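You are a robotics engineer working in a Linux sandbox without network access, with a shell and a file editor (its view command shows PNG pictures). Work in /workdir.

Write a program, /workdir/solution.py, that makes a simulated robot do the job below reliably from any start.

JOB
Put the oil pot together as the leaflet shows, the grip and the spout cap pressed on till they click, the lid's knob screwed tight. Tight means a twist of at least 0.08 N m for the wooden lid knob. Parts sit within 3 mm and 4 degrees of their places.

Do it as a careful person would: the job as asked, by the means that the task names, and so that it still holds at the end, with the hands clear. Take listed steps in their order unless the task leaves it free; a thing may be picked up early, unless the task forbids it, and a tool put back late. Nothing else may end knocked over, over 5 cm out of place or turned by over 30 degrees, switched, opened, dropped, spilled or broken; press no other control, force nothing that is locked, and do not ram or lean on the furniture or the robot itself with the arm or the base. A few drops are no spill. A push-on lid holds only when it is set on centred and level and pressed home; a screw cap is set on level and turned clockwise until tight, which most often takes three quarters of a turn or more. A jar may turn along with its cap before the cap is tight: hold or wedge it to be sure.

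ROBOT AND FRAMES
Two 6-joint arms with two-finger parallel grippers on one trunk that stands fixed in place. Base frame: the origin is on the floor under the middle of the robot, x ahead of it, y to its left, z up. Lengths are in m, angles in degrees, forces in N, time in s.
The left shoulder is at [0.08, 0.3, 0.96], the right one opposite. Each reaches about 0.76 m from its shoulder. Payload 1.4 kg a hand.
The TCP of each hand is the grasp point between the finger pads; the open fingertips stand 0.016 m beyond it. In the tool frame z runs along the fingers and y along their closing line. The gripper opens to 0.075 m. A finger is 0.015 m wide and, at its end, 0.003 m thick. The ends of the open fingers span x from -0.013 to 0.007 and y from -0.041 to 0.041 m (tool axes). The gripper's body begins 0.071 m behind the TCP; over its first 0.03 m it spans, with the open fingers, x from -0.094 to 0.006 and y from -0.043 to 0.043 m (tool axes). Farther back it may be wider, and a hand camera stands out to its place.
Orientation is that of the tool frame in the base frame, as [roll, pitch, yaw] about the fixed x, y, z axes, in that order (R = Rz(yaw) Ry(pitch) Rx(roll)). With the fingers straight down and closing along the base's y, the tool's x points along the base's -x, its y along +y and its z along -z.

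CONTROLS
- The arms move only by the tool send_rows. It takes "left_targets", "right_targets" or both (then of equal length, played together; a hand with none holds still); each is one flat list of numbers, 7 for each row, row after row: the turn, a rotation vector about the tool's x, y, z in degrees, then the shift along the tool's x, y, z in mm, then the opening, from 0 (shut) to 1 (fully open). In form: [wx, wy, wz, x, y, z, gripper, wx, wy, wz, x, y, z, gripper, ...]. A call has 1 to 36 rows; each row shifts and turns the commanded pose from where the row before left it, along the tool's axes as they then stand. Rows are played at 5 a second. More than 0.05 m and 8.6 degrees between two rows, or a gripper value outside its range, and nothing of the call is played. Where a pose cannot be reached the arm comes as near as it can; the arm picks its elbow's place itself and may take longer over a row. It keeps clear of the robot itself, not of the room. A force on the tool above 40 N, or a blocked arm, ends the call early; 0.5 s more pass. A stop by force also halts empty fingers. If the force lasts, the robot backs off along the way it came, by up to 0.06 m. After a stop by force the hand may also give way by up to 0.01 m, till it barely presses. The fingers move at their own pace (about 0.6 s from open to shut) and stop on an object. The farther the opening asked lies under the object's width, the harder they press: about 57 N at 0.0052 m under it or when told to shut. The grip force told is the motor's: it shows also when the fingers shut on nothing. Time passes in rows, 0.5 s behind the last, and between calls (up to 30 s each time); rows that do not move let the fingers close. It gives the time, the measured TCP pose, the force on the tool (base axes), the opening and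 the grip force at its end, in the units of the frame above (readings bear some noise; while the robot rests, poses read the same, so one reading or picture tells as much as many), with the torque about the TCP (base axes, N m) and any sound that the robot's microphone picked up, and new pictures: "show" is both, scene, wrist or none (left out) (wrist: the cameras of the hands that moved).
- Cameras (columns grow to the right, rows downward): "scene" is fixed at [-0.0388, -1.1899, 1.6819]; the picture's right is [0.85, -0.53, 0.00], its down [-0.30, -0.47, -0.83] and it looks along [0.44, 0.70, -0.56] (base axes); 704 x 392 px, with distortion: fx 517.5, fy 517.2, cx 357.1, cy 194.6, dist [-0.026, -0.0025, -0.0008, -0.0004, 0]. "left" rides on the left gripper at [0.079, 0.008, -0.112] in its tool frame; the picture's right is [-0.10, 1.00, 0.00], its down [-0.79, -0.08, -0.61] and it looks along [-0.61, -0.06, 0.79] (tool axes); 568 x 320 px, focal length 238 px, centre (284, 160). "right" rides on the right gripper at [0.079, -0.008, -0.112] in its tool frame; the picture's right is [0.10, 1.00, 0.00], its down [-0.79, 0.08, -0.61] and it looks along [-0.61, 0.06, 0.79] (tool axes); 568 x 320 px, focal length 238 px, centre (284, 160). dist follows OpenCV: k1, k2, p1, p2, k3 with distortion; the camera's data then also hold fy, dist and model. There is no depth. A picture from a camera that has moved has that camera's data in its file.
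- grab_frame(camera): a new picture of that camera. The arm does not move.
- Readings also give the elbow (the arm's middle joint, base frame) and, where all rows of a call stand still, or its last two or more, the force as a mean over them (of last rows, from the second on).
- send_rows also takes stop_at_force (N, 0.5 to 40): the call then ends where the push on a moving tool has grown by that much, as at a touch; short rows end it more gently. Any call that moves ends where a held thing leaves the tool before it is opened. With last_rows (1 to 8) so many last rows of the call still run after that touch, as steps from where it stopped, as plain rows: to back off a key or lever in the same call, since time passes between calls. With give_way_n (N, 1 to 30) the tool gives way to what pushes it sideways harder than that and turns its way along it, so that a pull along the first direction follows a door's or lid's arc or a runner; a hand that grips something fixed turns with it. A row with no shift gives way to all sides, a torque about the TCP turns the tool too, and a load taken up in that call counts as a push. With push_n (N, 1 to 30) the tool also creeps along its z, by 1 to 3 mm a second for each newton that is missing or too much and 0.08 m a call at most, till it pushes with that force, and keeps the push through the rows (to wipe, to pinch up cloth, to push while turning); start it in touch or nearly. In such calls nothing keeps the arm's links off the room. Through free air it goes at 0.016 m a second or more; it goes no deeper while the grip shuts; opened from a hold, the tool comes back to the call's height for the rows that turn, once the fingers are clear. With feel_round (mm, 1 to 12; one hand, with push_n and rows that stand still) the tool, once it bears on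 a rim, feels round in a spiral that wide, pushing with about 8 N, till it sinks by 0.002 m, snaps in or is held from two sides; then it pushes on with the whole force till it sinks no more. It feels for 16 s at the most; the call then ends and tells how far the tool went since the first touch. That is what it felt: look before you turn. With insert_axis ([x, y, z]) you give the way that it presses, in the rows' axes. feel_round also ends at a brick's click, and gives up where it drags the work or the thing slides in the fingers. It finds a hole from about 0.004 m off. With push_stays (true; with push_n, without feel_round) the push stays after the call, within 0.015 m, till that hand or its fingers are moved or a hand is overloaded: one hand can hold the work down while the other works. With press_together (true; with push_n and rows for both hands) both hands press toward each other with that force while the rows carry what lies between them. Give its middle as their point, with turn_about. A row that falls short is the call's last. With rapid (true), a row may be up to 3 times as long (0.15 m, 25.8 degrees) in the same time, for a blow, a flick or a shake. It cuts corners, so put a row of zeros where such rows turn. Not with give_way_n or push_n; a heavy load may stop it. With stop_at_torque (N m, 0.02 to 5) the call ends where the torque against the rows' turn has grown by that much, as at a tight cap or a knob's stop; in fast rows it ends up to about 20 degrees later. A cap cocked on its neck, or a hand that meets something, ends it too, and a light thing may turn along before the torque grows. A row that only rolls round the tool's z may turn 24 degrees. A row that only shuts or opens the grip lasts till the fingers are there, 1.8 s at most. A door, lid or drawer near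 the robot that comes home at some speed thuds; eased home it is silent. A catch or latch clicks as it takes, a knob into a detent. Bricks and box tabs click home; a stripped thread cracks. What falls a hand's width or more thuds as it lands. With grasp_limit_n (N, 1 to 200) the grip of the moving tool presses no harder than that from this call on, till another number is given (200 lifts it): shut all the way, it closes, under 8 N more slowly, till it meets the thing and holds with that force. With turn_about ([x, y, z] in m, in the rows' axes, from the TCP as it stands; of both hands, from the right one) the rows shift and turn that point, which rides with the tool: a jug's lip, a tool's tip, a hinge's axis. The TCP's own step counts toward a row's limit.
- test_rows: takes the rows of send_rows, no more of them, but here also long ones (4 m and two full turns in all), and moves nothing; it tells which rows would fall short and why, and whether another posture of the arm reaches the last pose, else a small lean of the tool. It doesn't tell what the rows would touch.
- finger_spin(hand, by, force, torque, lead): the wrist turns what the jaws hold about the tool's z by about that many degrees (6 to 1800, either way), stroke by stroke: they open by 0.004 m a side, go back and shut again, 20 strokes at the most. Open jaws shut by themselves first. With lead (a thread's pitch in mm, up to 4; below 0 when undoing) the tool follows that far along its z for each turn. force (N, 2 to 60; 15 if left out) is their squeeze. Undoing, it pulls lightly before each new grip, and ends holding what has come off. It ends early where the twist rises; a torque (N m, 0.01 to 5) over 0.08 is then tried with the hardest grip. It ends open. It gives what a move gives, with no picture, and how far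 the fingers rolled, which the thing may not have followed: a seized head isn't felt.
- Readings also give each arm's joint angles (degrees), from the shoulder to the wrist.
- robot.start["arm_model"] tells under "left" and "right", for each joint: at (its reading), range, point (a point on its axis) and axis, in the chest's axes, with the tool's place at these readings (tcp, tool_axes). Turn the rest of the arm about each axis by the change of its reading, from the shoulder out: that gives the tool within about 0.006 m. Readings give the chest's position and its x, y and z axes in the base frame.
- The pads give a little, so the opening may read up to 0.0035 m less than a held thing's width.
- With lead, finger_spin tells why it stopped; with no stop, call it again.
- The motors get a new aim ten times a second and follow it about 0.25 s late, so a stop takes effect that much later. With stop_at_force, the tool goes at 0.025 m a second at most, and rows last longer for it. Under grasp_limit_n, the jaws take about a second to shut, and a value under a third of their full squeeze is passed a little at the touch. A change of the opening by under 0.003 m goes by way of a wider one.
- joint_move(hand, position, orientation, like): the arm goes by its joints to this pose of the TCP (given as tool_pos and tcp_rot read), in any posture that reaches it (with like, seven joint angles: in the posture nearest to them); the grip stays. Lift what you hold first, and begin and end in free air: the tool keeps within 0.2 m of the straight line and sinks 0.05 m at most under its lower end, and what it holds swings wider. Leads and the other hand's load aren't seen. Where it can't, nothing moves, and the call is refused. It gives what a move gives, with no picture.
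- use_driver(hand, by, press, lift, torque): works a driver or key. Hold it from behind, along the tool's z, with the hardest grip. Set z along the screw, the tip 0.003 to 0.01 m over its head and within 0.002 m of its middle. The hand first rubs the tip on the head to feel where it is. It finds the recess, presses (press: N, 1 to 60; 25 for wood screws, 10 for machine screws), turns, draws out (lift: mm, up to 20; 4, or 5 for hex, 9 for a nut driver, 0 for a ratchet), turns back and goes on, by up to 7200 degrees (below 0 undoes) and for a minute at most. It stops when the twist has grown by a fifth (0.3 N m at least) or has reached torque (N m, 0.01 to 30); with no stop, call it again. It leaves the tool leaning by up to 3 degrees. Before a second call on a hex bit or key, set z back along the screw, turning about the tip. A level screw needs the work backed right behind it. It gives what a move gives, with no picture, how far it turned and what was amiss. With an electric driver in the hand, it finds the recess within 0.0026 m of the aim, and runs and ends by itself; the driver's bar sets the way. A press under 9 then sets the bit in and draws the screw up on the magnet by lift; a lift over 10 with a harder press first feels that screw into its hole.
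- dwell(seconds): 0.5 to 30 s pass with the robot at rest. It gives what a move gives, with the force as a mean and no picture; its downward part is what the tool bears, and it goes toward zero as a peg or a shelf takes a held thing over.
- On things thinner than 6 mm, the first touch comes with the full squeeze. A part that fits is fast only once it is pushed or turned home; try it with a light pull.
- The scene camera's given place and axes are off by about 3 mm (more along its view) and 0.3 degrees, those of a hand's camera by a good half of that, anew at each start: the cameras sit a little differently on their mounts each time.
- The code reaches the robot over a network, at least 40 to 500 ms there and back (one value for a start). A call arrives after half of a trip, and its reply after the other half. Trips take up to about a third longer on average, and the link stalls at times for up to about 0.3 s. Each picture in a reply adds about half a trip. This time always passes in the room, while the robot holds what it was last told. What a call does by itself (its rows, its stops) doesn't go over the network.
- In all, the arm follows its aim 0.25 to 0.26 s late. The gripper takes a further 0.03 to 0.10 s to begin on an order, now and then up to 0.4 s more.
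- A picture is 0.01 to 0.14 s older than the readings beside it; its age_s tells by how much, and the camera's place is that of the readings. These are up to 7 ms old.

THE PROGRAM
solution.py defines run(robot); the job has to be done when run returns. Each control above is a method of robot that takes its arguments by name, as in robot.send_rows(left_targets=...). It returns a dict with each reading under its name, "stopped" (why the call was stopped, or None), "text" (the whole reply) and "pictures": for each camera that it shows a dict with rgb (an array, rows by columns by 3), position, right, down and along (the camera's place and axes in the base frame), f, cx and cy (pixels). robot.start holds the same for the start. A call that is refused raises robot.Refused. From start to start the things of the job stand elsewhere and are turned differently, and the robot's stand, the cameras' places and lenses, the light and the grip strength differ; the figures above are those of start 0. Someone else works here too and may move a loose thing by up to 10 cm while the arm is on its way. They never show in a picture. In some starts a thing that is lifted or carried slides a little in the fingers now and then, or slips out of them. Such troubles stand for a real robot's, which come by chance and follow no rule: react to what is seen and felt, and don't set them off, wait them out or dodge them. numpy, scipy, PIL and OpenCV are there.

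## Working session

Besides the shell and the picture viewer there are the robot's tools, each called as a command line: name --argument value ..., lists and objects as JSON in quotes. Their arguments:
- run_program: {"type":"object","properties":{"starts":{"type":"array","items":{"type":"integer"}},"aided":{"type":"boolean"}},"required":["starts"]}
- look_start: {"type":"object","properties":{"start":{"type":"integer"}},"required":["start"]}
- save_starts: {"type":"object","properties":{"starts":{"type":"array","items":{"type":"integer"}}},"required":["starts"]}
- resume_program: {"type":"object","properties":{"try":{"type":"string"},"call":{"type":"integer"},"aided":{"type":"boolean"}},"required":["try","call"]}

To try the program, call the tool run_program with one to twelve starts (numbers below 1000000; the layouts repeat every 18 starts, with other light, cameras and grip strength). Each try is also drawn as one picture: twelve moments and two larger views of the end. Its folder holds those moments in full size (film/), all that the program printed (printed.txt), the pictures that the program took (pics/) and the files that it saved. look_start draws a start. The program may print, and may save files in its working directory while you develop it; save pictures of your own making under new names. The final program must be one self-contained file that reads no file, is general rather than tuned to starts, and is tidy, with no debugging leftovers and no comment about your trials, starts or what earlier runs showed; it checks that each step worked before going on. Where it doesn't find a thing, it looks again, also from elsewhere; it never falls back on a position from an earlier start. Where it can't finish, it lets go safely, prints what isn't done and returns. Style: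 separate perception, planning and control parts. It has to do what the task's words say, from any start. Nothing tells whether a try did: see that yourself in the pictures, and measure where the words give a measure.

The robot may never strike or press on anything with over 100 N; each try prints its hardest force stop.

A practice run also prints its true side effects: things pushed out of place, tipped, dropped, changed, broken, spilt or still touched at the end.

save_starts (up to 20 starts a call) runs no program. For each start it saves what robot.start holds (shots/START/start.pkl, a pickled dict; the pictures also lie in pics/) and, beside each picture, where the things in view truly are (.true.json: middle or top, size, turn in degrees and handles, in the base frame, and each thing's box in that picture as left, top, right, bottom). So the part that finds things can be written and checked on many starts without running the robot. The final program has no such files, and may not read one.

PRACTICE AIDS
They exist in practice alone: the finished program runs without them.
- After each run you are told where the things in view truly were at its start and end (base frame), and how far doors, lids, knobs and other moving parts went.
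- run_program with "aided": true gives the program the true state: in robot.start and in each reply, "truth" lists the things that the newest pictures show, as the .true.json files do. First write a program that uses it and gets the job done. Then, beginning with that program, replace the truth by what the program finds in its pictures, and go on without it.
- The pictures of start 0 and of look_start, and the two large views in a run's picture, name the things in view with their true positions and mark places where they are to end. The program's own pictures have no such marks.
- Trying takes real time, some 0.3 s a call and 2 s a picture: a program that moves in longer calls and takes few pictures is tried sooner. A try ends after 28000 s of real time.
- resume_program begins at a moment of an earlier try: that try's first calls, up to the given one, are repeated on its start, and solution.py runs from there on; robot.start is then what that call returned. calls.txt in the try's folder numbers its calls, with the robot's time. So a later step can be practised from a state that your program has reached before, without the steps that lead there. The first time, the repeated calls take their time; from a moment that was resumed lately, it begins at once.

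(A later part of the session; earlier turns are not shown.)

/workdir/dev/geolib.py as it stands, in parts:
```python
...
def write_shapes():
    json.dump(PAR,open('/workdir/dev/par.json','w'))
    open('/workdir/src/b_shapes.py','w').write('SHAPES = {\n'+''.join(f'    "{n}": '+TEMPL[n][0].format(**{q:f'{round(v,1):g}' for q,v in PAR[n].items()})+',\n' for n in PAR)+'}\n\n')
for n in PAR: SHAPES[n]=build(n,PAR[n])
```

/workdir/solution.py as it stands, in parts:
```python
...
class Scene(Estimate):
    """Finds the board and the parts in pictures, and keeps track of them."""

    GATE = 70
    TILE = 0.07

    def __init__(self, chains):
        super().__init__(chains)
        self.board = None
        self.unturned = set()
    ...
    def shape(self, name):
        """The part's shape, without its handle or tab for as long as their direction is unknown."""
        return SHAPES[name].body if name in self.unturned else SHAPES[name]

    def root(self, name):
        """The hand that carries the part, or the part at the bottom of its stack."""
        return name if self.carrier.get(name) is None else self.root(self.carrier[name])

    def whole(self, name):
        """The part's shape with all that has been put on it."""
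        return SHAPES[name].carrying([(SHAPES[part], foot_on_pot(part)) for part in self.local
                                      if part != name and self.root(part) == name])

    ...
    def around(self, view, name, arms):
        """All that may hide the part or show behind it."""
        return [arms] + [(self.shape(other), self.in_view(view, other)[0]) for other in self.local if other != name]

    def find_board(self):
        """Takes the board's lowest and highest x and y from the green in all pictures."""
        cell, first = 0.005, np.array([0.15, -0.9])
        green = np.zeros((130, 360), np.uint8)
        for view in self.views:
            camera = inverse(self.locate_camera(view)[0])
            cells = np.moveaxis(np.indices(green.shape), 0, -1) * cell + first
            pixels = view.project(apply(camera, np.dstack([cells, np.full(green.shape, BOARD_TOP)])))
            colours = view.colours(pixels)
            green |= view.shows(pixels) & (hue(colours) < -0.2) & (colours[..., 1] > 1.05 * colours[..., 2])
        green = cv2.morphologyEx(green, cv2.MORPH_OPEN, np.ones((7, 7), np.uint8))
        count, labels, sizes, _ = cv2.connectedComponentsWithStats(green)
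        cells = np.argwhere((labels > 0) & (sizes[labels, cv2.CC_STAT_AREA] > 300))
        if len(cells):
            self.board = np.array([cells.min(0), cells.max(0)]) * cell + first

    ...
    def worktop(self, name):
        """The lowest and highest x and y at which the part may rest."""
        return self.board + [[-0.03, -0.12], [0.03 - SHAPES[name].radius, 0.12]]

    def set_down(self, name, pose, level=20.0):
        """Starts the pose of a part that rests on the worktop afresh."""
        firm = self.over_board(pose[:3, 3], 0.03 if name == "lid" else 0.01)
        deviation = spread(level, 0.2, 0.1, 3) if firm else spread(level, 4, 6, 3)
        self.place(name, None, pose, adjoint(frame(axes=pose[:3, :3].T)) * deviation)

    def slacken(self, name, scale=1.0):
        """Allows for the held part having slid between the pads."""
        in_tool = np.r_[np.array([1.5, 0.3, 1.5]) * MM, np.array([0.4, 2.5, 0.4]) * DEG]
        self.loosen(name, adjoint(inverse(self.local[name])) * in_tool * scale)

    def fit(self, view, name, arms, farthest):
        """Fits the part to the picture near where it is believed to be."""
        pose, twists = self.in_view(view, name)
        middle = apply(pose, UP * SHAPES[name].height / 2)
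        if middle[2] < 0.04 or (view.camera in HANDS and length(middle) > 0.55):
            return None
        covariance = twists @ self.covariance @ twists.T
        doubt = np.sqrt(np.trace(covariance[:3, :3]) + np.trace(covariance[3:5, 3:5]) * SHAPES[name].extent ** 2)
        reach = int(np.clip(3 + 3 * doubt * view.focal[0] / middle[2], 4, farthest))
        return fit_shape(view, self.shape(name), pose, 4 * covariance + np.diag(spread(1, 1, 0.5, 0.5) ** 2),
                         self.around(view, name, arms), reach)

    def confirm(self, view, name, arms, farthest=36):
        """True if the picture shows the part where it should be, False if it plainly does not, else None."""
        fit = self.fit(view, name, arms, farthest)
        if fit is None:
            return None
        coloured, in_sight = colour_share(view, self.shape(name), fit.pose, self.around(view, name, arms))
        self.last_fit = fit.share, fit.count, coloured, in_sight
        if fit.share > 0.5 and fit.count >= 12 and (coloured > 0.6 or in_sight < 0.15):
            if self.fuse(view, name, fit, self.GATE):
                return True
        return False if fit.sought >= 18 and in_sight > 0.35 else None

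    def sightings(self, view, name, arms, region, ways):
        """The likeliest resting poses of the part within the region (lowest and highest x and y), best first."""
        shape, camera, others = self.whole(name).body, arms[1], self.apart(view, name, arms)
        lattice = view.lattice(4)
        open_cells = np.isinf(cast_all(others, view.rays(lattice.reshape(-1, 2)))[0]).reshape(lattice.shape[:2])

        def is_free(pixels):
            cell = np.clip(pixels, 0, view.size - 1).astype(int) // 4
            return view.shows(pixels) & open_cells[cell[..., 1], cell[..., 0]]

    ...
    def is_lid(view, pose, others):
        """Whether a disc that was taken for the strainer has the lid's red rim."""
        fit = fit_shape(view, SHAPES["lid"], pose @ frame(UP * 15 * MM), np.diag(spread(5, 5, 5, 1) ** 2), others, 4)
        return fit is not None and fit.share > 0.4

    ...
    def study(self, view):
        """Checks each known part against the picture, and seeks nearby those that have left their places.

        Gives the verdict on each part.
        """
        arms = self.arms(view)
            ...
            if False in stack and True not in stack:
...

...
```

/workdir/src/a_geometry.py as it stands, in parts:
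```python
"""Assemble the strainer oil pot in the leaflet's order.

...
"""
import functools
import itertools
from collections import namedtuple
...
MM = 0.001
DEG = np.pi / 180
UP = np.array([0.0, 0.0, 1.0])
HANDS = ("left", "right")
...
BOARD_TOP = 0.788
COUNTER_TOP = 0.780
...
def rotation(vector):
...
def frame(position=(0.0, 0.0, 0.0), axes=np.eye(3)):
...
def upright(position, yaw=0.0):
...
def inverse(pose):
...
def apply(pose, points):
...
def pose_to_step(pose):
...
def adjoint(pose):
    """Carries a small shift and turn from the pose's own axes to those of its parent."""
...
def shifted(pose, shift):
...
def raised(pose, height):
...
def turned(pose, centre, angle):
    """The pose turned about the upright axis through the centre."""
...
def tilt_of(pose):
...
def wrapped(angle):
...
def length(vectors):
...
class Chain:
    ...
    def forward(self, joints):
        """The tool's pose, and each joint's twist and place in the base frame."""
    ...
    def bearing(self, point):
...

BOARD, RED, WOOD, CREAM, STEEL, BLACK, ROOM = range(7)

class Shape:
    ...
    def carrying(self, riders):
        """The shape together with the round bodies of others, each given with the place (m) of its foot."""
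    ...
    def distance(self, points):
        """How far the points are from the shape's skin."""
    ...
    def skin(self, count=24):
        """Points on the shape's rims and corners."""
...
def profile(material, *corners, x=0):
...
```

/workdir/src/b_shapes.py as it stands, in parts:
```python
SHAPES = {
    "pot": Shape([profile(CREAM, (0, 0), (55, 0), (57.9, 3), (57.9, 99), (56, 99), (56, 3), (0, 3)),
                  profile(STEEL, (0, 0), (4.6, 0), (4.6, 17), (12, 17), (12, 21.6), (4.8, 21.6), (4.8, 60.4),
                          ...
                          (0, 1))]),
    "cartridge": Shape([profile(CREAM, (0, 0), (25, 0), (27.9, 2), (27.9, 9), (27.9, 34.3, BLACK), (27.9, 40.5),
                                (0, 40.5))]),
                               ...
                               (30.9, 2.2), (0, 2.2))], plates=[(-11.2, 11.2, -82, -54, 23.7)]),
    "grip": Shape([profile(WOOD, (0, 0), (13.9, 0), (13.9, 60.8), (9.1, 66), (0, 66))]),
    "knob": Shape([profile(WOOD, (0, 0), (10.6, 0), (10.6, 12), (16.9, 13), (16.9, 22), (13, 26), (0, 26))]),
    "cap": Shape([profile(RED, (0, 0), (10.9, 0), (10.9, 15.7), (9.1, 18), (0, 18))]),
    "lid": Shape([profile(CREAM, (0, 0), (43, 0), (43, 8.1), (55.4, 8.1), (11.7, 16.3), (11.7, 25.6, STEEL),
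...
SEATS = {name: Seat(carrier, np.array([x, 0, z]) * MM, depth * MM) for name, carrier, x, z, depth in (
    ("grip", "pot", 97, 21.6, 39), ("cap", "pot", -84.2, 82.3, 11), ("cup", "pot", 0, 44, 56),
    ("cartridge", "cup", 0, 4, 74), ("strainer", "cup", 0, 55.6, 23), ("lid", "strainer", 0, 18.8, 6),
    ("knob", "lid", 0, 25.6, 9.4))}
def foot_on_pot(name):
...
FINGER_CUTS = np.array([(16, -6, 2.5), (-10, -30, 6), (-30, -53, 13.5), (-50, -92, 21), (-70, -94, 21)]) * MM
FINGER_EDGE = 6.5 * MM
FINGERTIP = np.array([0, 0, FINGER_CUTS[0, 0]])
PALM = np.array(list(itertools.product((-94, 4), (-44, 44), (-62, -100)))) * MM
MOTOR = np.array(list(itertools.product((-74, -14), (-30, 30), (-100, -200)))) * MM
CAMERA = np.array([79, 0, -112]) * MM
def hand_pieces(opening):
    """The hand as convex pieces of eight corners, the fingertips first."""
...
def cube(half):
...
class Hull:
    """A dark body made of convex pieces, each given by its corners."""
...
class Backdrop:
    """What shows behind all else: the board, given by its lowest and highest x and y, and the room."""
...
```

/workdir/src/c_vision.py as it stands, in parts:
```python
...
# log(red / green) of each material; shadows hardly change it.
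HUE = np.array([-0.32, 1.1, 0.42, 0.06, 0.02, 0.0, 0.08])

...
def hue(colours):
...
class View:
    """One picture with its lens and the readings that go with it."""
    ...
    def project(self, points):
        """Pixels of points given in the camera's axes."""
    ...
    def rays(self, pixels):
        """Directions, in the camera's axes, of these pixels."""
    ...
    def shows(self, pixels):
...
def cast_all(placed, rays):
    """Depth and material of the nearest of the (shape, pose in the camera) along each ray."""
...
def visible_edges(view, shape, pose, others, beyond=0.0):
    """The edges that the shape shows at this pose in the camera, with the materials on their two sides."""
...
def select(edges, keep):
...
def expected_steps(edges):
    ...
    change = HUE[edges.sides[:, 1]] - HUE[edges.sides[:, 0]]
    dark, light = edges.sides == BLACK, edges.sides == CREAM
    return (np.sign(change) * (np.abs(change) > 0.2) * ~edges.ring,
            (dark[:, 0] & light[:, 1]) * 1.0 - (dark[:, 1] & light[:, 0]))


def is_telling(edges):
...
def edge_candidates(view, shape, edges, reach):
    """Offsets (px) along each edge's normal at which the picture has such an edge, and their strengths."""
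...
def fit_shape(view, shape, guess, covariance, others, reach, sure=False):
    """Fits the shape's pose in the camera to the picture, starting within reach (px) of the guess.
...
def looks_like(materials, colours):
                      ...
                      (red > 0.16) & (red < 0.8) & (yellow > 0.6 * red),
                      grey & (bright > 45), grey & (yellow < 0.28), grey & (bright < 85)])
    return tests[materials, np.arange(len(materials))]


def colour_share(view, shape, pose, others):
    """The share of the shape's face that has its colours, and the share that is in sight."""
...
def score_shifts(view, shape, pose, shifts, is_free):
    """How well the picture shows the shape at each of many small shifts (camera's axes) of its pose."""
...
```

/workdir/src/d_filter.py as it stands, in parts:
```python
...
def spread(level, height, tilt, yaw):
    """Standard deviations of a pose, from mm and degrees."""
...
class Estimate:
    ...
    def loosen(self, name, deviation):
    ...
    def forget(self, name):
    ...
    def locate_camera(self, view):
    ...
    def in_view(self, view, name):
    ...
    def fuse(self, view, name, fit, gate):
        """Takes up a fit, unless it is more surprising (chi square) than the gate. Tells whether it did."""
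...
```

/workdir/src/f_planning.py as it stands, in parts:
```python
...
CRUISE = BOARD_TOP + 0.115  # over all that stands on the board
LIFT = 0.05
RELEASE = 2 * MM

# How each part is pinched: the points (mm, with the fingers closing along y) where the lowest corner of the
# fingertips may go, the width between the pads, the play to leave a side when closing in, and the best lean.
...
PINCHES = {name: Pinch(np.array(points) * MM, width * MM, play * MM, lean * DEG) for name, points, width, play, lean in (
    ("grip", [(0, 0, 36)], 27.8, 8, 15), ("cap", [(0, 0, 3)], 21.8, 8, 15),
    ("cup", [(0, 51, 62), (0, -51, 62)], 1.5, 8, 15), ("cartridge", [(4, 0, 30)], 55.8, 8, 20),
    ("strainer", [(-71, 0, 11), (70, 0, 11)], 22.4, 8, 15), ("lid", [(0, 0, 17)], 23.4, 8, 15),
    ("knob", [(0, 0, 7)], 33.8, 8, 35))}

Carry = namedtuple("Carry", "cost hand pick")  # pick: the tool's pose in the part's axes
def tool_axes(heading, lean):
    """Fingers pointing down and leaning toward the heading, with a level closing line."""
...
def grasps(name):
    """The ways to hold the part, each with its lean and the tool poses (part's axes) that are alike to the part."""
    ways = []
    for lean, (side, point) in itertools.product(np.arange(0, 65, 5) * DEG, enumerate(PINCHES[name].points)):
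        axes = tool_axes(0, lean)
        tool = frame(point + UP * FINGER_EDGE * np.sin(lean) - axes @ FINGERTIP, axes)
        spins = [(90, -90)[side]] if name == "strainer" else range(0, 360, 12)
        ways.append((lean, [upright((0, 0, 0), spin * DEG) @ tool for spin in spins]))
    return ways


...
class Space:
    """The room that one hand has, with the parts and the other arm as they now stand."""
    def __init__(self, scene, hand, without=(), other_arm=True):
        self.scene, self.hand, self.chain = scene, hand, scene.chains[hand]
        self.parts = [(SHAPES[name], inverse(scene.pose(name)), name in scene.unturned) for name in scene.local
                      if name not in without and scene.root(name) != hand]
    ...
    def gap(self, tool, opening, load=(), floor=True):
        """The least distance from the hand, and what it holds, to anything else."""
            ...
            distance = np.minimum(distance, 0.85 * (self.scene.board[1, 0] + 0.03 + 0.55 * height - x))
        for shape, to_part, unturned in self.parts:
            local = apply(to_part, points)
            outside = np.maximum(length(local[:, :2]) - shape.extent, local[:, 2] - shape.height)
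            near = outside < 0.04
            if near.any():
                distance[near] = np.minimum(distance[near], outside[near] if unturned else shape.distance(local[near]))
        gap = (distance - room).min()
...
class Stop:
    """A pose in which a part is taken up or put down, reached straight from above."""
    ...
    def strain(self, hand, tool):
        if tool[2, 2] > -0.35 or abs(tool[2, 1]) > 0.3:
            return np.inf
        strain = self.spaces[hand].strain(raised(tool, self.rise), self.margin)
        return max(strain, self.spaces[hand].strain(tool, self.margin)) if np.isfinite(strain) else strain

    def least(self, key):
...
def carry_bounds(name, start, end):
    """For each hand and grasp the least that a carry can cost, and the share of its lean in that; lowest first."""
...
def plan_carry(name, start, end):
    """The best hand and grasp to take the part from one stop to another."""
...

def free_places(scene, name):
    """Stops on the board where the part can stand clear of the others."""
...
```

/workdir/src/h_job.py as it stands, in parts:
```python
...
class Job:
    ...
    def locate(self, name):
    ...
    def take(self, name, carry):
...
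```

View /workdir/pics/m.png

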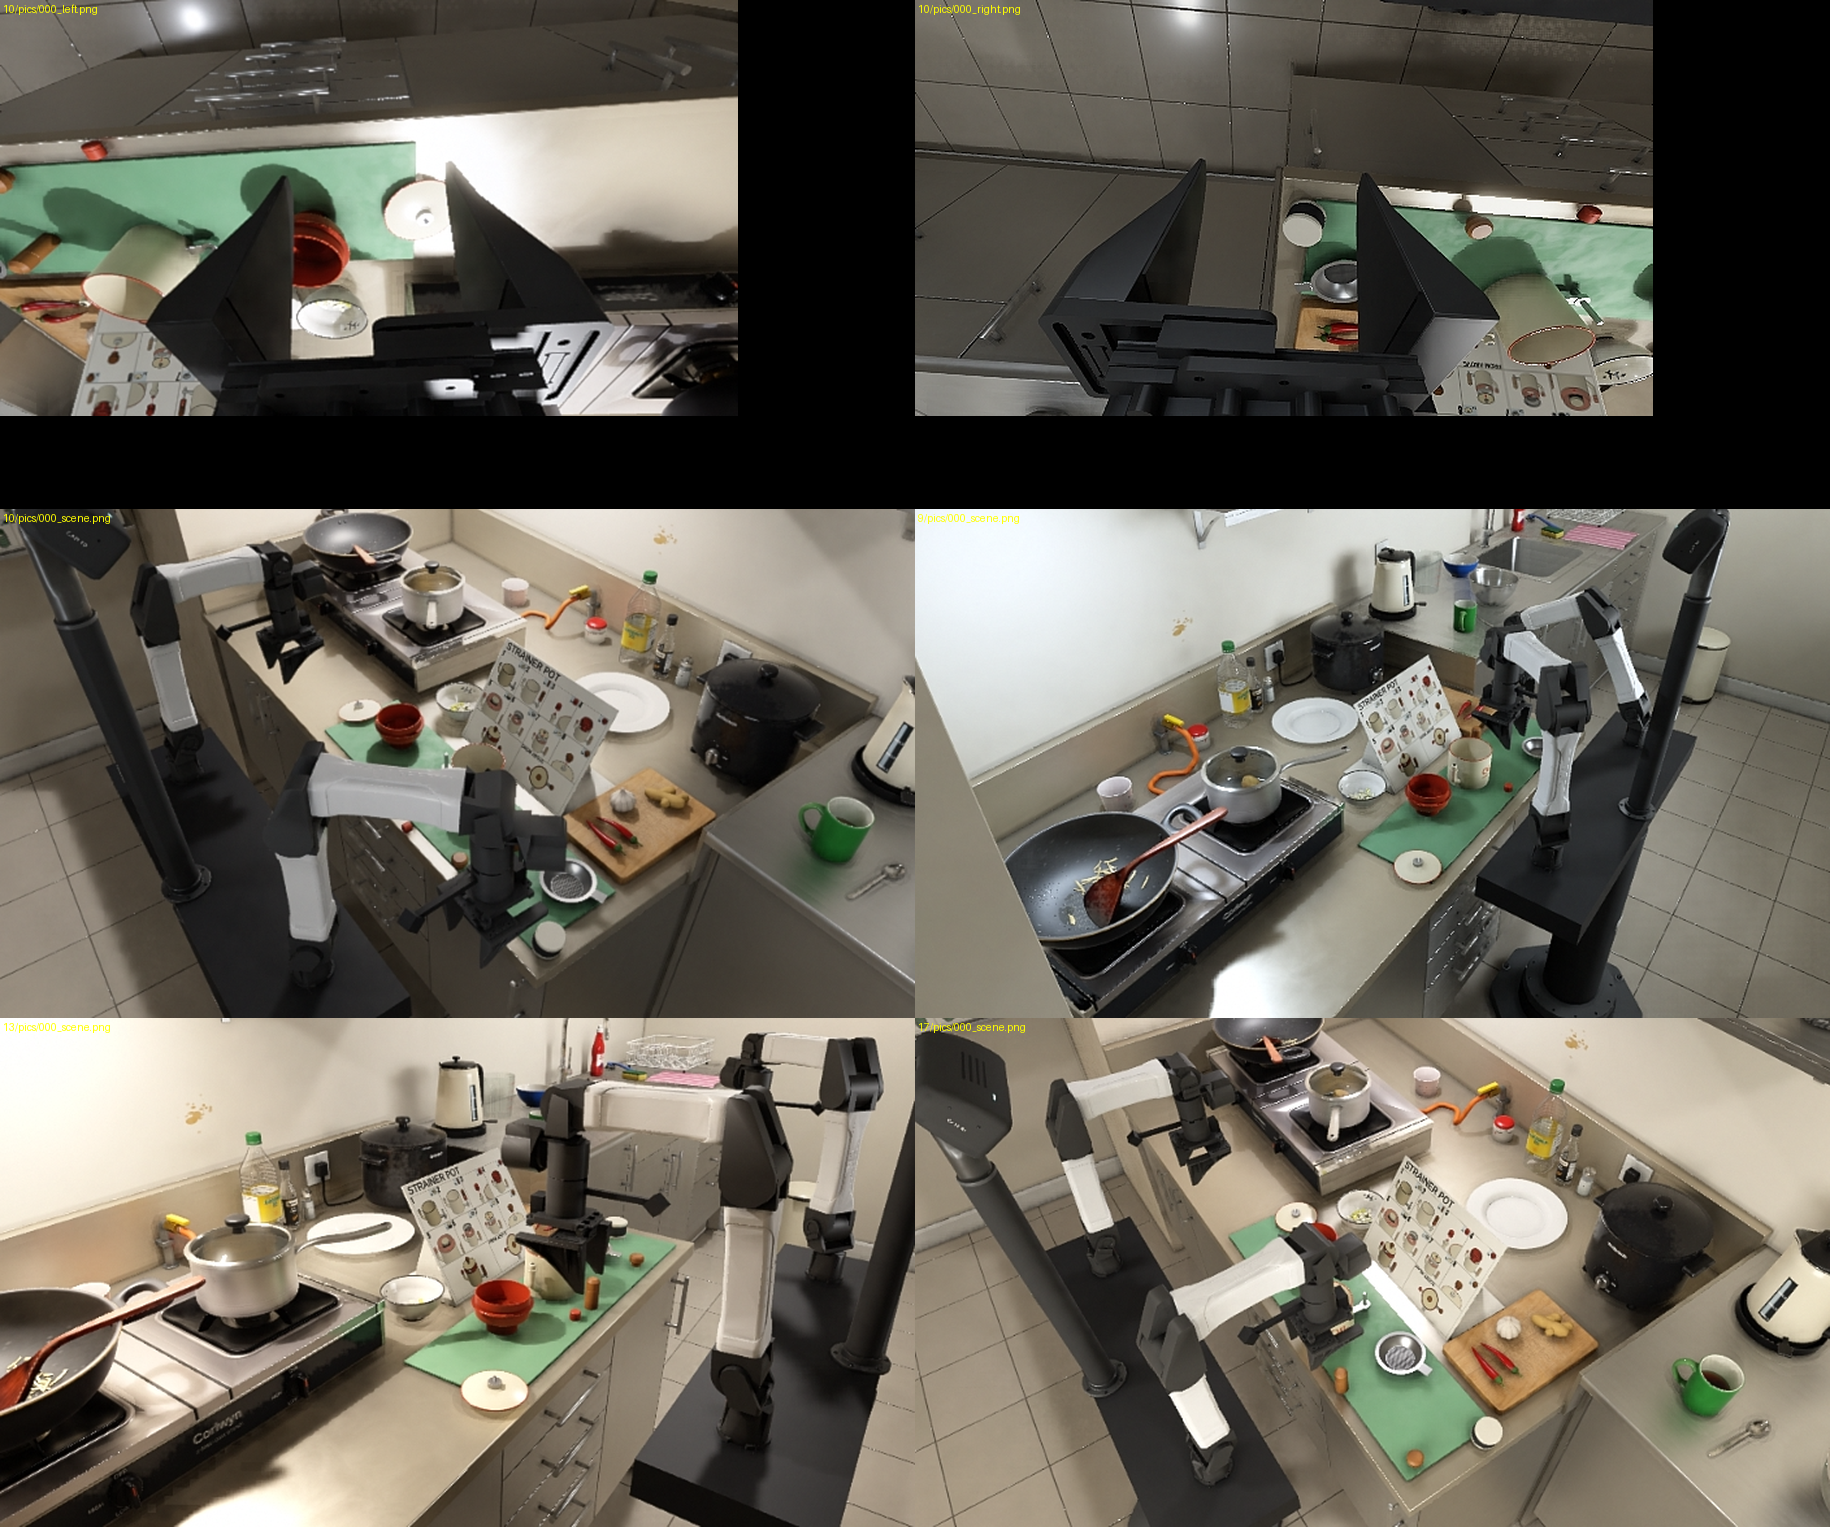

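```bash
cd /workdir && cp -r src src_old1 && python - <<'EOF'
def edit(p,*pairs):
    s=open(p).read()
    for a,b in zip(pairs[::2],pairs[1::2]):
        assert s.count(a)==1,(p,a,s.count(a))
        s=s.replace(a,b)
    open(p,'w').write(s)
edit('src/a_geometry.py',"BLACK, ROOM = range(7)","BLACK, HOLE, ROOM = range(8)","import functools\n","import copy\nimport functools\n")
edit('src/b_shapes.py',
'''profile(WOOD, (0, 0), (13.9, 0), (13.9, 60.8), (9.1, 66), (0, 66))''','''profile(WOOD, *bore(5, 40), (13.9, 0), (13.9, 60.8), (9.1, 66), (0, 66))''',
'''profile(WOOD, (0, 0), (10.6, 0)''','''profile(WOOD, *bore(3, 10), (10.6, 0)''',
'''profile(RED, (0, 0), (10.9, 0)''','''profile(RED, *bore(7.5, 12), (10.9, 0)''',
'''SHAPES = {
''','''def bore(radius, depth):
    return (0, depth), (radius, depth, HOLE), (radius, 0, HOLE)


SHAPES = {
''',
'''FINGERTIP = np.array([0, 0, FINGER_CUTS[0, 0]])
''','''TIP_CORNERS = np.array([(x, 0, FINGER_CUTS[0, 0]) for x in (FINGER_CUTS[0, 1], FINGER_EDGE)])
PAD = np.array([-1, 0, 11]) * MM
''')
edit('src/c_vision.py',"0.02, 0.0, 0.08])","0.02, 0.0, 0.0, 0.08])",
'''    dark, light = edges.sides == BLACK, edges.sides == CREAM
    return (np.sign(change) * (np.abs(change) > 0.2) * ~edges.ring,
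            (dark[:, 0] & light[:, 1]) * 1.0 - (dark[:, 1] & light[:, 0]))''','''    hole = edges.sides == HOLE
    darker = hole | (edges.sides == BLACK) & (edges.sides[:, ::-1] == CREAM)
    return np.sign(change) * (np.abs(change) > 0.2) * ~(edges.ring | hole.any(1)), 1.0 * darker[:, 0] - darker[:, 1]''',
'''grey & (yellow < 0.28), grey & (bright < 85)])''','''grey & (yellow < 0.28), grey & (bright < 85), red > -0.17])''')
EOF
cat > dev/edit.py <<'EOF'
def edit(p,*pairs):
    s=open(p).read()
    for a,b in zip(pairs[::2],pairs[1::2]):
        assert s.count(a)==1,(p,a,s.count(a))
        s=s.replace(a,b)
    open(p,'w').write(s)
EOF
cat > src/e_scene.py <<'EOF'
# Tilts (degrees) at which parts rest other than upright: tipped over the board's edge, or lying.
TILTS = {"lid": (9,), "cartridge": (13, 90), "grip": (90,), "cap": (90, 180), "knob": (64, 90, 180), "cup": (60,)}


def resting(name, tilt, heading):
    """The part's pose, over the point under its middle, when it rests leaning toward the heading."""
    axes = rotation(UP * heading) @ rotation([0, tilt, 0])
    middle = axes[:2, 2] * SHAPES[name].height / 2
    return frame(-np.r_[middle, (SHAPES[name].skin() @ axes[2]).min()], axes)


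def resting_ways(name, steepest=180):
    tilts = [tilt for tilt in (0, *TILTS.get(name, ())) if tilt <= steepest]
    return [resting(name, tilt * DEG, heading * DEG) for tilt in tilts
            for heading in range(0, 360, 360 if tilt % 180 == 0 else 60 if tilt < 20 else 15 if name == "grip" else 30)]


class Scene(Estimate):
    """Finds the board and the parts in pictures, and keeps track of them."""

    GATE = 70
    TILE = 0.07

    def __init__(self, chains):
        super().__init__(chains)
        self.board = None
        self.views = []
        self.unsure = {}  # parts whose turn or lie is open, each with the first picture that may settle it
        self.doubts = {}  # how many pictures in a row did not show each part
        self.dropped = {}  # where parts left the fingers

    def shape(self, name):
        """The part's shape, without its handle or tab for as long as their direction is unknown."""
        return SHAPES[name].body if name in self.unsure else SHAPES[name]

    def middle(self, name):
        return apply(self.pose(name), UP * SHAPES[name].height / 2)

    def root(self, name):
        """The hand that carries the part, or the part at the bottom of its stack."""
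        return name if self.carrier.get(name) is None else self.root(self.carrier[name])

    def held_by(self, hand):
        return next((name for name, carrier in self.carrier.items() if carrier == hand), None)

    def whole(self, name):
        """The part's shape with all that has been put on it."""
        return SHAPES[name].carrying([(SHAPES[part], foot_on_pot(part)) for part in self.local
                                      if part != name and self.root(part) == name])

    def add_view(self, camera, picture):
        self.views.append(View(camera, picture, self.readings))
        return self.views[-1]

    def setting(self, view):
        """The arms and the backdrop, each with its pose in the camera."""
        pieces = []
        for hand, reading in view.readings.items():
            tool, joints = self.locate(hand, view.readings)[0], self.chains[hand].forward(reading.joints)[2]
            pieces += [apply(tool, piece) for piece in hand_pieces(reading.opening) + [CAMERA + cube(0.022)]]
            pieces += [np.vstack([a + cube(0.03), b + cube(0.03)]) for a, b in zip(joints[:4], joints[1:])]
        room = inverse(self.locate_camera(view)[0])
        return [(Hull(pieces), room), (Backdrop(self.board), room)]

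    def around(self, view, name, setting):
        """All that may hide the part or show behind it."""
        return setting + [(self.shape(part), self.in_view(view, part)[0]) for part in self.local if part != name]

    def apart(self, view, name, setting):
        """The same without the part's own stack."""
        return setting + [(self.shape(part), self.in_view(view, part)[0]) for part in self.local
                          if self.root(part) != name]

    def find_board(self):
        """Takes the board's lowest and highest x and y from the green in all pictures."""
        cell, first = 0.005, np.array([0.15, -0.9])
        green = np.zeros((130, 360), np.uint8)
        for view in self.views:
            camera = inverse(self.locate_camera(view)[0])
            cells = np.moveaxis(np.indices(green.shape), 0, -1) * cell + first
            pixels = view.project(apply(camera, np.dstack([cells, np.full(green.shape, BOARD_TOP)])))
            colours = view.colours(pixels)
            green |= view.shows(pixels) & (hue(colours) < -0.2) & (colours[..., 1] > 1.05 * colours[..., 2])
        green = cv2.morphologyEx(green, cv2.MORPH_OPEN, np.ones((7, 7), np.uint8))
        _, labels, sizes, _ = cv2.connectedComponentsWithStats(green)
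        cells = np.argwhere((labels > 0) & (sizes[labels, cv2.CC_STAT_AREA] > 300))
        if len(cells):
            self.board = np.array([cells.min(0), cells.max(0)]) * cell + first

    def over_board(self, point, margin=0.0):
        return bool(np.all((point[:2] > self.board[0] + margin) & (point[:2] < self.board[1] - margin)))

    def floor(self, point):
        """The point of the worktop under this one; along the board's edge, halfway down to the counter."""
        on_board = (self.over_board(point, 0.015) + self.over_board(point, -0.005)) / 2
        return np.r_[point[:2], COUNTER_TOP + on_board * (BOARD_TOP - COUNTER_TOP)]

    def worktop(self, name):
        """The lowest and highest x and y at which the part may rest."""
        return self.board + [[-0.035, -0.12], [0.05 - SHAPES[name].radius, 0.14]]

    def set_down(self, name, pose, level=20.0):
        """Starts the pose of a part that rests on the worktop afresh."""
        if tilt_of(pose) > 30 * DEG:
            deviation = spread(level, 3, 2, 12)
        elif tilt_of(pose) < DEG and self.over_board(pose[:3, 3], 0.03 if name == "lid" else 0.015):
            deviation = spread(level, 0.2, 0.1, 3)
        else:
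            deviation = spread(level, 4, 6, 3)
        self.place(name, None, pose, adjoint(frame(axes=pose[:3, :3].T)) * deviation)

    def slacken(self, name, scale=1.0):
        """Allows for the held part having slid between the pads."""
        in_tool = np.r_[np.array([1.5, 0.3, 1.5]) * MM, np.array([0.4, 2.5, 0.4]) * DEG]
        self.loosen(name, adjoint(inverse(self.local[name])) * in_tool * scale)

    def lose(self, name):
        self.dropped[name] = self.pose(name)
        self.forget(name)

    def fit(self, view, name, setting, farthest):
        """Fits the part to the picture near where it is believed to be."""
        pose, twists = self.in_view(view, name)
        middle = apply(pose, UP * SHAPES[name].height / 2)
        if middle[2] < 0.04 or (view.camera in HANDS and length(middle) > 0.55):
            return None
        covariance = twists @ self.covariance @ twists.T
        doubt = np.sqrt(np.trace(covariance[:3, :3]) + np.trace(covariance[3:5, 3:5]) * SHAPES[name].extent ** 2)
        reach = int(np.clip(3 + 3 * doubt * view.focal[0] / middle[2], 4, farthest))
        return fit_shape(view, self.shape(name), pose, 4 * covariance + np.diag(spread(1, 1, 0.5, 0.5) ** 2),
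                         self.around(view, name, setting), reach, sure=self.carrier[name] in HANDS)

    def confirm(self, view, name, setting, farthest=36):
        """True if the picture shows the part where it should be, False if it plainly does not, else None."""
        fit = self.fit(view, name, setting, farthest)
        if fit is None:
            return None
        coloured, in_sight = colour_share(view, self.shape(name), fit.pose, self.around(view, name, setting))
        matches = fit.share > 0.5 and fit.count >= 12 and (coloured > 0.6 or in_sight < 0.15)
        if matches and self.fuse(view, name, fit, self.GATE):
            return True
        plain = fit.sought >= 18 and in_sight > 0.35
        return False if plain and (matches or fit.share < 0.4 or coloured < 0.4) else None

    def sightings(self, view, name, setting, region, ways):
        """The likeliest resting poses of the part within the region (lowest and highest x and y), best first."""
        shape, camera, others = self.whole(name).body, setting[0][1], self.apart(view, name, setting)
        lattice = view.lattice(4)
        depth = cast_all(others, view.rays(lattice.reshape(-1, 2)))[0].reshape(lattice.shape[:2])

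        def is_free(pixels):
            cell = np.clip(pixels, 0, view.size - 1).astype(int) // 4
            return view.shows(pixels) & (depth[cell[..., 1], cell[..., 0]] >= Backdrop.DEPTH)

        found = []
        for x, y in itertools.product(*(np.arange(low + self.TILE / 2, high + self.TILE / 2, self.TILE)
                                        for low, high in region.T)):
            spot = np.array([x, y, BOARD_TOP])
            seen = apply(camera, spot)
            if seen[2] < 0.08 or np.abs(view.project(seen) / view.size - 0.5).max() > 0.75:
                continue
            if view.camera in HANDS and length(seen) > 0.6:
                continue
            count = int(self.TILE / max(1.7 * seen[2] / view.focal[0], 1.5 * MM)) + 1
            steps = ((np.arange(count) + 0.5) / count - 0.5) * self.TILE
            shifts = np.array(list(itertools.product(steps, steps, [0.0])))
            shifts = shifts[((spot + shifts)[:, :2] < region[1] + self.TILE / count).all(1)]
            for way in ways:
                scores = score_shifts(view, shape, camera @ shifted(way, spot), shifts @ camera[:3, :3].T, is_free)
                if scores.max() > 0.3:
                    found.append((scores.max(), shifted(way, spot + shifts[scores.argmax()])))
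        checked = []
        for _, pose in sorted(found, key=lambda item: -item[0])[:6]:
            loose = adjoint(frame(axes=pose[:3, :3].T)) * spread(10, 3, 3, 8)
            fit = fit_shape(view, shape, camera @ pose, loose @ loose.T, others, 4)
            if fit is not None and fit.count >= 12:
                coloured, in_sight = colour_share(view, shape, fit.pose, others)
                if in_sight > 0.5 and not (name == "strainer" and self.is_lid(view, fit.pose, others)):
                    checked.append((fit.share * coloured - 0.05 * (tilt_of(pose) > DEG), pose))
        return sorted(checked, key=lambda item: -item[0])

    @staticmethod
    def is_lid(view, pose, others):
        """Whether a disc that was taken for the strainer has the lid's red rim."""
        fit = fit_shape(view, SHAPES["lid"], pose @ frame(UP * 15 * MM), np.diag(spread(5, 5, 5, 1) ** 2), others, 4)
        return fit is not None and fit.share > 0.45

    def search(self, view, name, region, steepest=15):
        """Looks for the part on the worktop, tilted by up to so many degrees. Tells whether it was found."""
        if view.camera not in HANDS and name in ("lid", "strainer"):
            return False  # from afar they look alike
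        setting = self.setting(view)
        sightings = self.sightings(view, name, setting, region, resting_ways(name, steepest))
        if not sightings or sightings[0][0] < (0.55 if view.camera in HANDS else 0.68):
            return False
        self.set_down(name, sightings[0][1])
        self.unsure[name], self.doubts[name] = self.views.index(view), 0
        for part in SHAPES:
            if self.root(part) == name and (part == name or not SEATS[part].foot[0]):
                self.confirm(view, part, setting, 5)
        return True

    def recent_views(self, name, count):
        """The pictures since the part was found that show it largest."""
        sizes = []
        for view in self.views[self.unsure[name]:]:
            middle = apply(self.in_view(view, name)[0], UP * SHAPES[name].height / 2)
            if middle[2] > 0.05 and view.shows(view.project(middle)):
                sizes.append((view.focal[0] / length(middle), view))
        return [view for _, view in sorted(sizes, key=lambda item: -item[0])[:count]]

    def find_turn(self, name):
        """Finds which way the pot's handle or the strainer's tab points. Tells whether that is plain."""
        turns = np.arange(0, 360, 3) * DEG
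        scores = np.zeros(len(turns))
        shape = self.whole(name)
        for view in self.recent_views(name, 7):
            pose, others = self.in_view(view, name)[0], self.apart(view, name, self.setting(view))
            for i, turn in enumerate(turns):
                edges = visible_edges(view, shape, pose @ upright((0, 0, 0), turn), others, shape.radius + 4 * MM)
                edges = select(edges, view.shows(edges.pixels))
                if len(edges.points):
                    strength = edge_candidates(view, shape, edges, 2)[1].max(1)
                    scores[i] += np.where(is_telling(edges), strength - 0.2, 0.6 * (strength - 0.25)).sum()
        best = scores.argmax()
        rival = scores[np.abs(wrapped(turns - turns[best])) > 25 * DEG].max()
        self.turn(name, turns[best])
        return is_plain(scores[best], max(rival, 2), 1.6, 7)

    def find_lie(self, name):
        """Finds how a round part stands or lies. Tells whether that is plain."""
        views = [(view, self.setting(view)) for view in self.recent_views(name, 3)]
        spot, trials = self.floor(self.middle(name)), []
        for way in resting_ways(name):
            trial = copy.copy(self)
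            trial.mean, trial.covariance, trial.local = self.mean.copy(), self.covariance.copy(), dict(self.local)
            trial.set_down(name, shifted(way, spot), 6)
            for view, setting in views:
                trial.confirm(view, name, setting, 12)
            fits = [fit for fit in (trial.fit(view, name, setting, 2) for view, setting in views) if fit]
            met, sought = sum(fit.count for fit in fits), sum(fit.sought for fit in fits)
            trials.append((2 * met - sought, met / (sought + 5), trial))
            if trials[0][1] > 0.85 and name not in self.dropped:
                break
        score, share, best = max(trials, key=lambda item: item[0])
        self.mean, self.covariance, self.local = best.mean, best.covariance, best.local
        rivals = [item[0] for item in trials if tilt_of(inverse(best.pose(name)) @ item[2].pose(name)) > 25 * DEG]
        return share > 0.55 and is_plain(score, max(rivals, default=0), 1.06, 8)

    def make_sure(self, name):
        """Tries to settle the turn or the lie of a part that was found."""
        if name in self.unsure and (self.find_turn if len(SHAPES[name].plates) else self.find_lie)(name):
            del self.unsure[name]

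    def study(self, view):
        """Checks each known part against the picture, and seeks nearby those that have left their places.

        Gives the verdict on each part.
        """
        setting = self.setting(view)
        verdicts = {name: self.confirm(view, name, setting) for name in SHAPES if name in self.local
                    and not (self.carrier[name] in self.unsure and SEATS[name].foot[0])}
        for name in list(verdicts):
            stack = [verdict for part, verdict in verdicts.items() if self.root(part) == name]
            if self.carrier[name] in HANDS and verdicts[name] is False and view.camera in HANDS:
                self.slacken(name, 4)
                verdicts[name] = self.confirm(view, name, setting)
            elif False in stack and True not in stack and tilt_of(self.pose(name)) < 30 * DEG:
                nearby = self.pose(name)[:2, 3] + np.array([[-0.14], [0.14]])
                verdicts[name] = self.search(view, name, np.clip(nearby, *self.worktop(name)))
        for name, verdict in verdicts.items():
            if verdict is not None and (verdict or view.camera in HANDS):
                self.doubts[name] = 0 if verdict else self.doubts.get(name, 0) + 1
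        return verdicts

    def is_missing(self, name):
        """Whether the part was never found or was lost, or pictures have repeatedly failed to show it."""
        return name not in self.local or (self.carrier[name] is None and self.doubts.get(name, 0) > 1)

    def misfit(self, name):
        """The shift and turn (pot's axes) by which the part is off its place."""
        return pose_to_step(inverse(self.pose("pot") @ frame(foot_on_pot(name))) @ self.pose(name))


def is_plain(score, rival, ratio, lead):
    return score > max(ratio * rival, rival + lead)


EOF
python - <<'EOF'
exec(open('/workdir/dev/edit.py').read())
edit('/workdir/src/f_planning.py',
'''("cap", [(0, 0, 3)], 21.8, 8, 15),''','''("cap", [(0, 0, 5)], 21.8, 8, 15),''',
'''[(4, 0, 30)]''','''[(1, 0, 30)]''',
'''[(-71, 0, 11), (70, 0, 11)]''','''[(-72, 0, 11), (68, 0, 11)]''',
'''("knob", [(0, 0, 7)], 33.8, 8, 35))}''','''("knob", [(0, 0, 8)], 33.8, 8, 20))}''',
'''    ways = []
    for lean, (side, point) in itertools.product(np.arange(0, 65, 5) * DEG, enumerate(PINCHES[name].points)):
        axes = tool_axes(0, lean)
        tool = frame(point + UP * FINGER_EDGE * np.sin(lean) - axes @ FINGERTIP, axes)
''','''    ways = []
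    leans = np.arange(-150, 155, 5) if max(TILTS.get(name, [0])) > 30 else np.arange(0, 65, 5)
    for lean, (side, point) in itertools.product(leans * DEG, enumerate(PINCHES[name].points)):
        axes = tool_axes(0, lean)
        tool = frame(point + UP * max(((PAD - TIP_CORNERS) @ axes[2]).max(), 5 * MM) - axes @ PAD, axes)
''',
'''        self.parts = [(SHAPES[name], inverse(scene.pose(name)), name in scene.unturned) for name in scene.local''','''        self.parts = [(SHAPES[name], inverse(scene.pose(name)), name in scene.unsure) for name in scene.local''',
'''        for shape, to_part, unturned in self.parts:
            local = apply(to_part, points)
            outside = np.maximum(length(local[:, :2]) - shape.extent, local[:, 2] - shape.height)
''','''        for shape, to_part, unsure in self.parts:
            local = apply(to_part, points)
            outside = np.max([length(local[:, :2]) - shape.extent, local[:, 2] - shape.height, -local[:, 2]], 0)
''','outside[near] if unturned else','outside[near] if unsure else',
'''        if tool[2, 2] > -0.35 or abs(tool[2, 1]) > 0.3:
            return np.inf
''','''        if tool[2, 2] > -0.24 or abs(tool[2, 1]) > 0.25 or tool[2, 0] > 0.6:
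            return np.inf
''',
'''        return max(strain, self.spaces[hand].strain(tool, self.margin)) if np.isfinite(strain) else strain
''','''        if np.isfinite(strain):
            strain = max(strain, self.spaces[hand].strain(tool, self.margin))
        return strain + 15 * tool[2, 1] ** 2
''')
s=open('/workdir/src/f_planning.py').read()
s=s[:s.index('def free_places')]+'''def free_places(scene, name, lying):
    """Poses on the board in which the part can stand, or else lie, clear of the others."""
    shape, margin = SHAPES[name], min(SHAPES[name].radius + 0.03, 0.06)
    others = [(SHAPES[part], inverse(scene.pose(part))) for part in scene.local if part != name]
    headings = np.arange(0, 360, 30 if name == "strainer" or lying else 360) * DEG
    for x, y, heading in itertools.product(scene.board[0, 0] + margin + np.array([0, 0.06]),
                                           np.arange(scene.board[0, 1] + margin, scene.board[1, 1] - margin, 0.06), headings):
        pose = shifted(resting(name, 100 * DEG * lying, heading), (x, y, BOARD_TOP))
        if all(other.distance(apply(to_other @ pose, shape.skin())).min() > 0.03 for other, to_other in others):
            yield pose


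def plan_relay(scene, name, start, holds=None):
    """A carry to a place on the board from which, gripped anew, the part can go on to its seat; and that place."""
    end = seat_stop(scene, name)
    best = np.inf, Carry(np.inf, None, None), None
    for lying in (False, True)[:1 + (90 in TILTS.get(name, ()))]:
        options = []
        for pose in free_places(scene, name, lying):
            onward = Stop(scene, name, pose, LIFT, PINCHES[name].play)
            place = Stop(scene, name, pose, LIFT, RELEASE, holds) if holds else onward
            options.append((carry_bounds(name, start or place, place)[0][0] + carry_bounds(name, onward, end)[0][0], place, onward))
        for bound, place, onward in sorted(options, key=lambda item: item[0])[:25]:
            if bound >= best[0]:
                break
            first = plan_carry(name, start or place, place)
            cost = first.cost + plan_carry(name, onward, end).cost + length(place.pose[:3, 3] - scene.middle(name))
            if cost < best[0]:
                best = cost, first, place.pose
        if best[2] is not None:
            break
    return best[1:]


def seat_pose(scene, name):
    """Where the part goes: between the middles of the pot and of the part under it, if it has play there."""
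    pot, foot = scene.pose("pot"), apply(scene.pose(SEATS[name].carrier), SEATS[name].foot)
    if name in ("strainer", "lid"):
        foot = foot + np.clip(apply(pot, foot_on_pot(name)) - foot, -MM, MM)
    return frame(foot, pot[:3, :3] @ rotation(UP * TAB_LEAD * (name == "strainer")))


def seat_stop(scene, name, holds=None):
    """The part's place on the pot. The fingers that hold the cartridge may not fit all the way down."""
    pose, short = seat_pose(scene, name), 0.02 if name == "cartridge" else 0.0
    rise = max(SEATS[name].depth + 0.014, CRUISE - pose[2, 3])
    return Stop(scene, name, raised(pose, short), rise - short, RELEASE, holds)


def taking_stop(scene, name):
    pose = scene.pose(name)
    rise = max(LIFT, CRUISE - apply(pose, PINCHES[name].points[0])[2])
    if scene.carrier[name]:
        rise = max(SEATS[name].depth + 0.014 - scene.misfit(name)[2], 0.03)
    return Stop(scene, name, pose, rise, PINCHES[name].play)


def holding(scene, name):
    """The hold that a hand now has on the part, in the form that stops take."""
    spins = [0] if name == "strainer" else range(0, 360, 6)
    return {(scene.carrier[name], 0): [upright((0, 0, 0), spin * DEG) @ inverse(scene.local[name]) for spin in spins]}


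def plan_taking(scene, name):
    """How to take the part: so that it can go straight to its seat, or else by way of a place on the board."""
    start = taking_stop(scene, name)
    carry = plan_carry(name, start, seat_stop(scene, name))
    return carry if carry.hand else plan_relay(scene, name, start)[0]


def plan_strokes(scene):
    """The hand and its pose on the knob at the start of a stroke, and the stroke's angle. Upright fingers are best."""
    knob = upright(scene.pose("knob")[:3, 3])
    step, opening, choices = 6 * DEG, PINCHES["knob"].width + 2 * PINCHES["knob"].play, []
    for hand in HANDS:
        space = Space(scene, hand, ["knob"], other_arm=False)

        def is_open(tool):
            return (all(np.isfinite(space.strain(raised(tool, height), margin))
                        for height, margin in ((0, 6 * DEG), (0.03, DEG))) and space.gap(tool, opening) > 0.008)

        for lean, tools in grasps("knob"):
            middle = turned(knob @ tools[0], knob[:3, 3], space.chain.bearing(knob[:3, 3]))
            if 0 <= lean < 60 * DEG and is_open(middle):
                ahead, back = (next((k for k in range(10) if not is_open(turned(middle, knob[:3, 3], way * (k + 1)))), 10)
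                               for way in (-step, step))
                cost = (lean / (25 * DEG)) ** 2 + 3 * (16 / (ahead + back + 0.1)) ** 2
                choices.append((cost, hand, turned(middle, knob[:3, 3], back * step), (ahead + back) * step))
    return min(choices, key=lambda item: item[0], default=[None] * 4)[1:]


'''
s=s.replace("RELEASE = 2 * MM\n","RELEASE = 2 * MM\nTAB_LEAD = 1 * DEG  # screwing the knob on drags the strainer the other way\n")
open('/workdir/src/f_planning.py','w').write(s)
EOF
```

```text
(no output)
```

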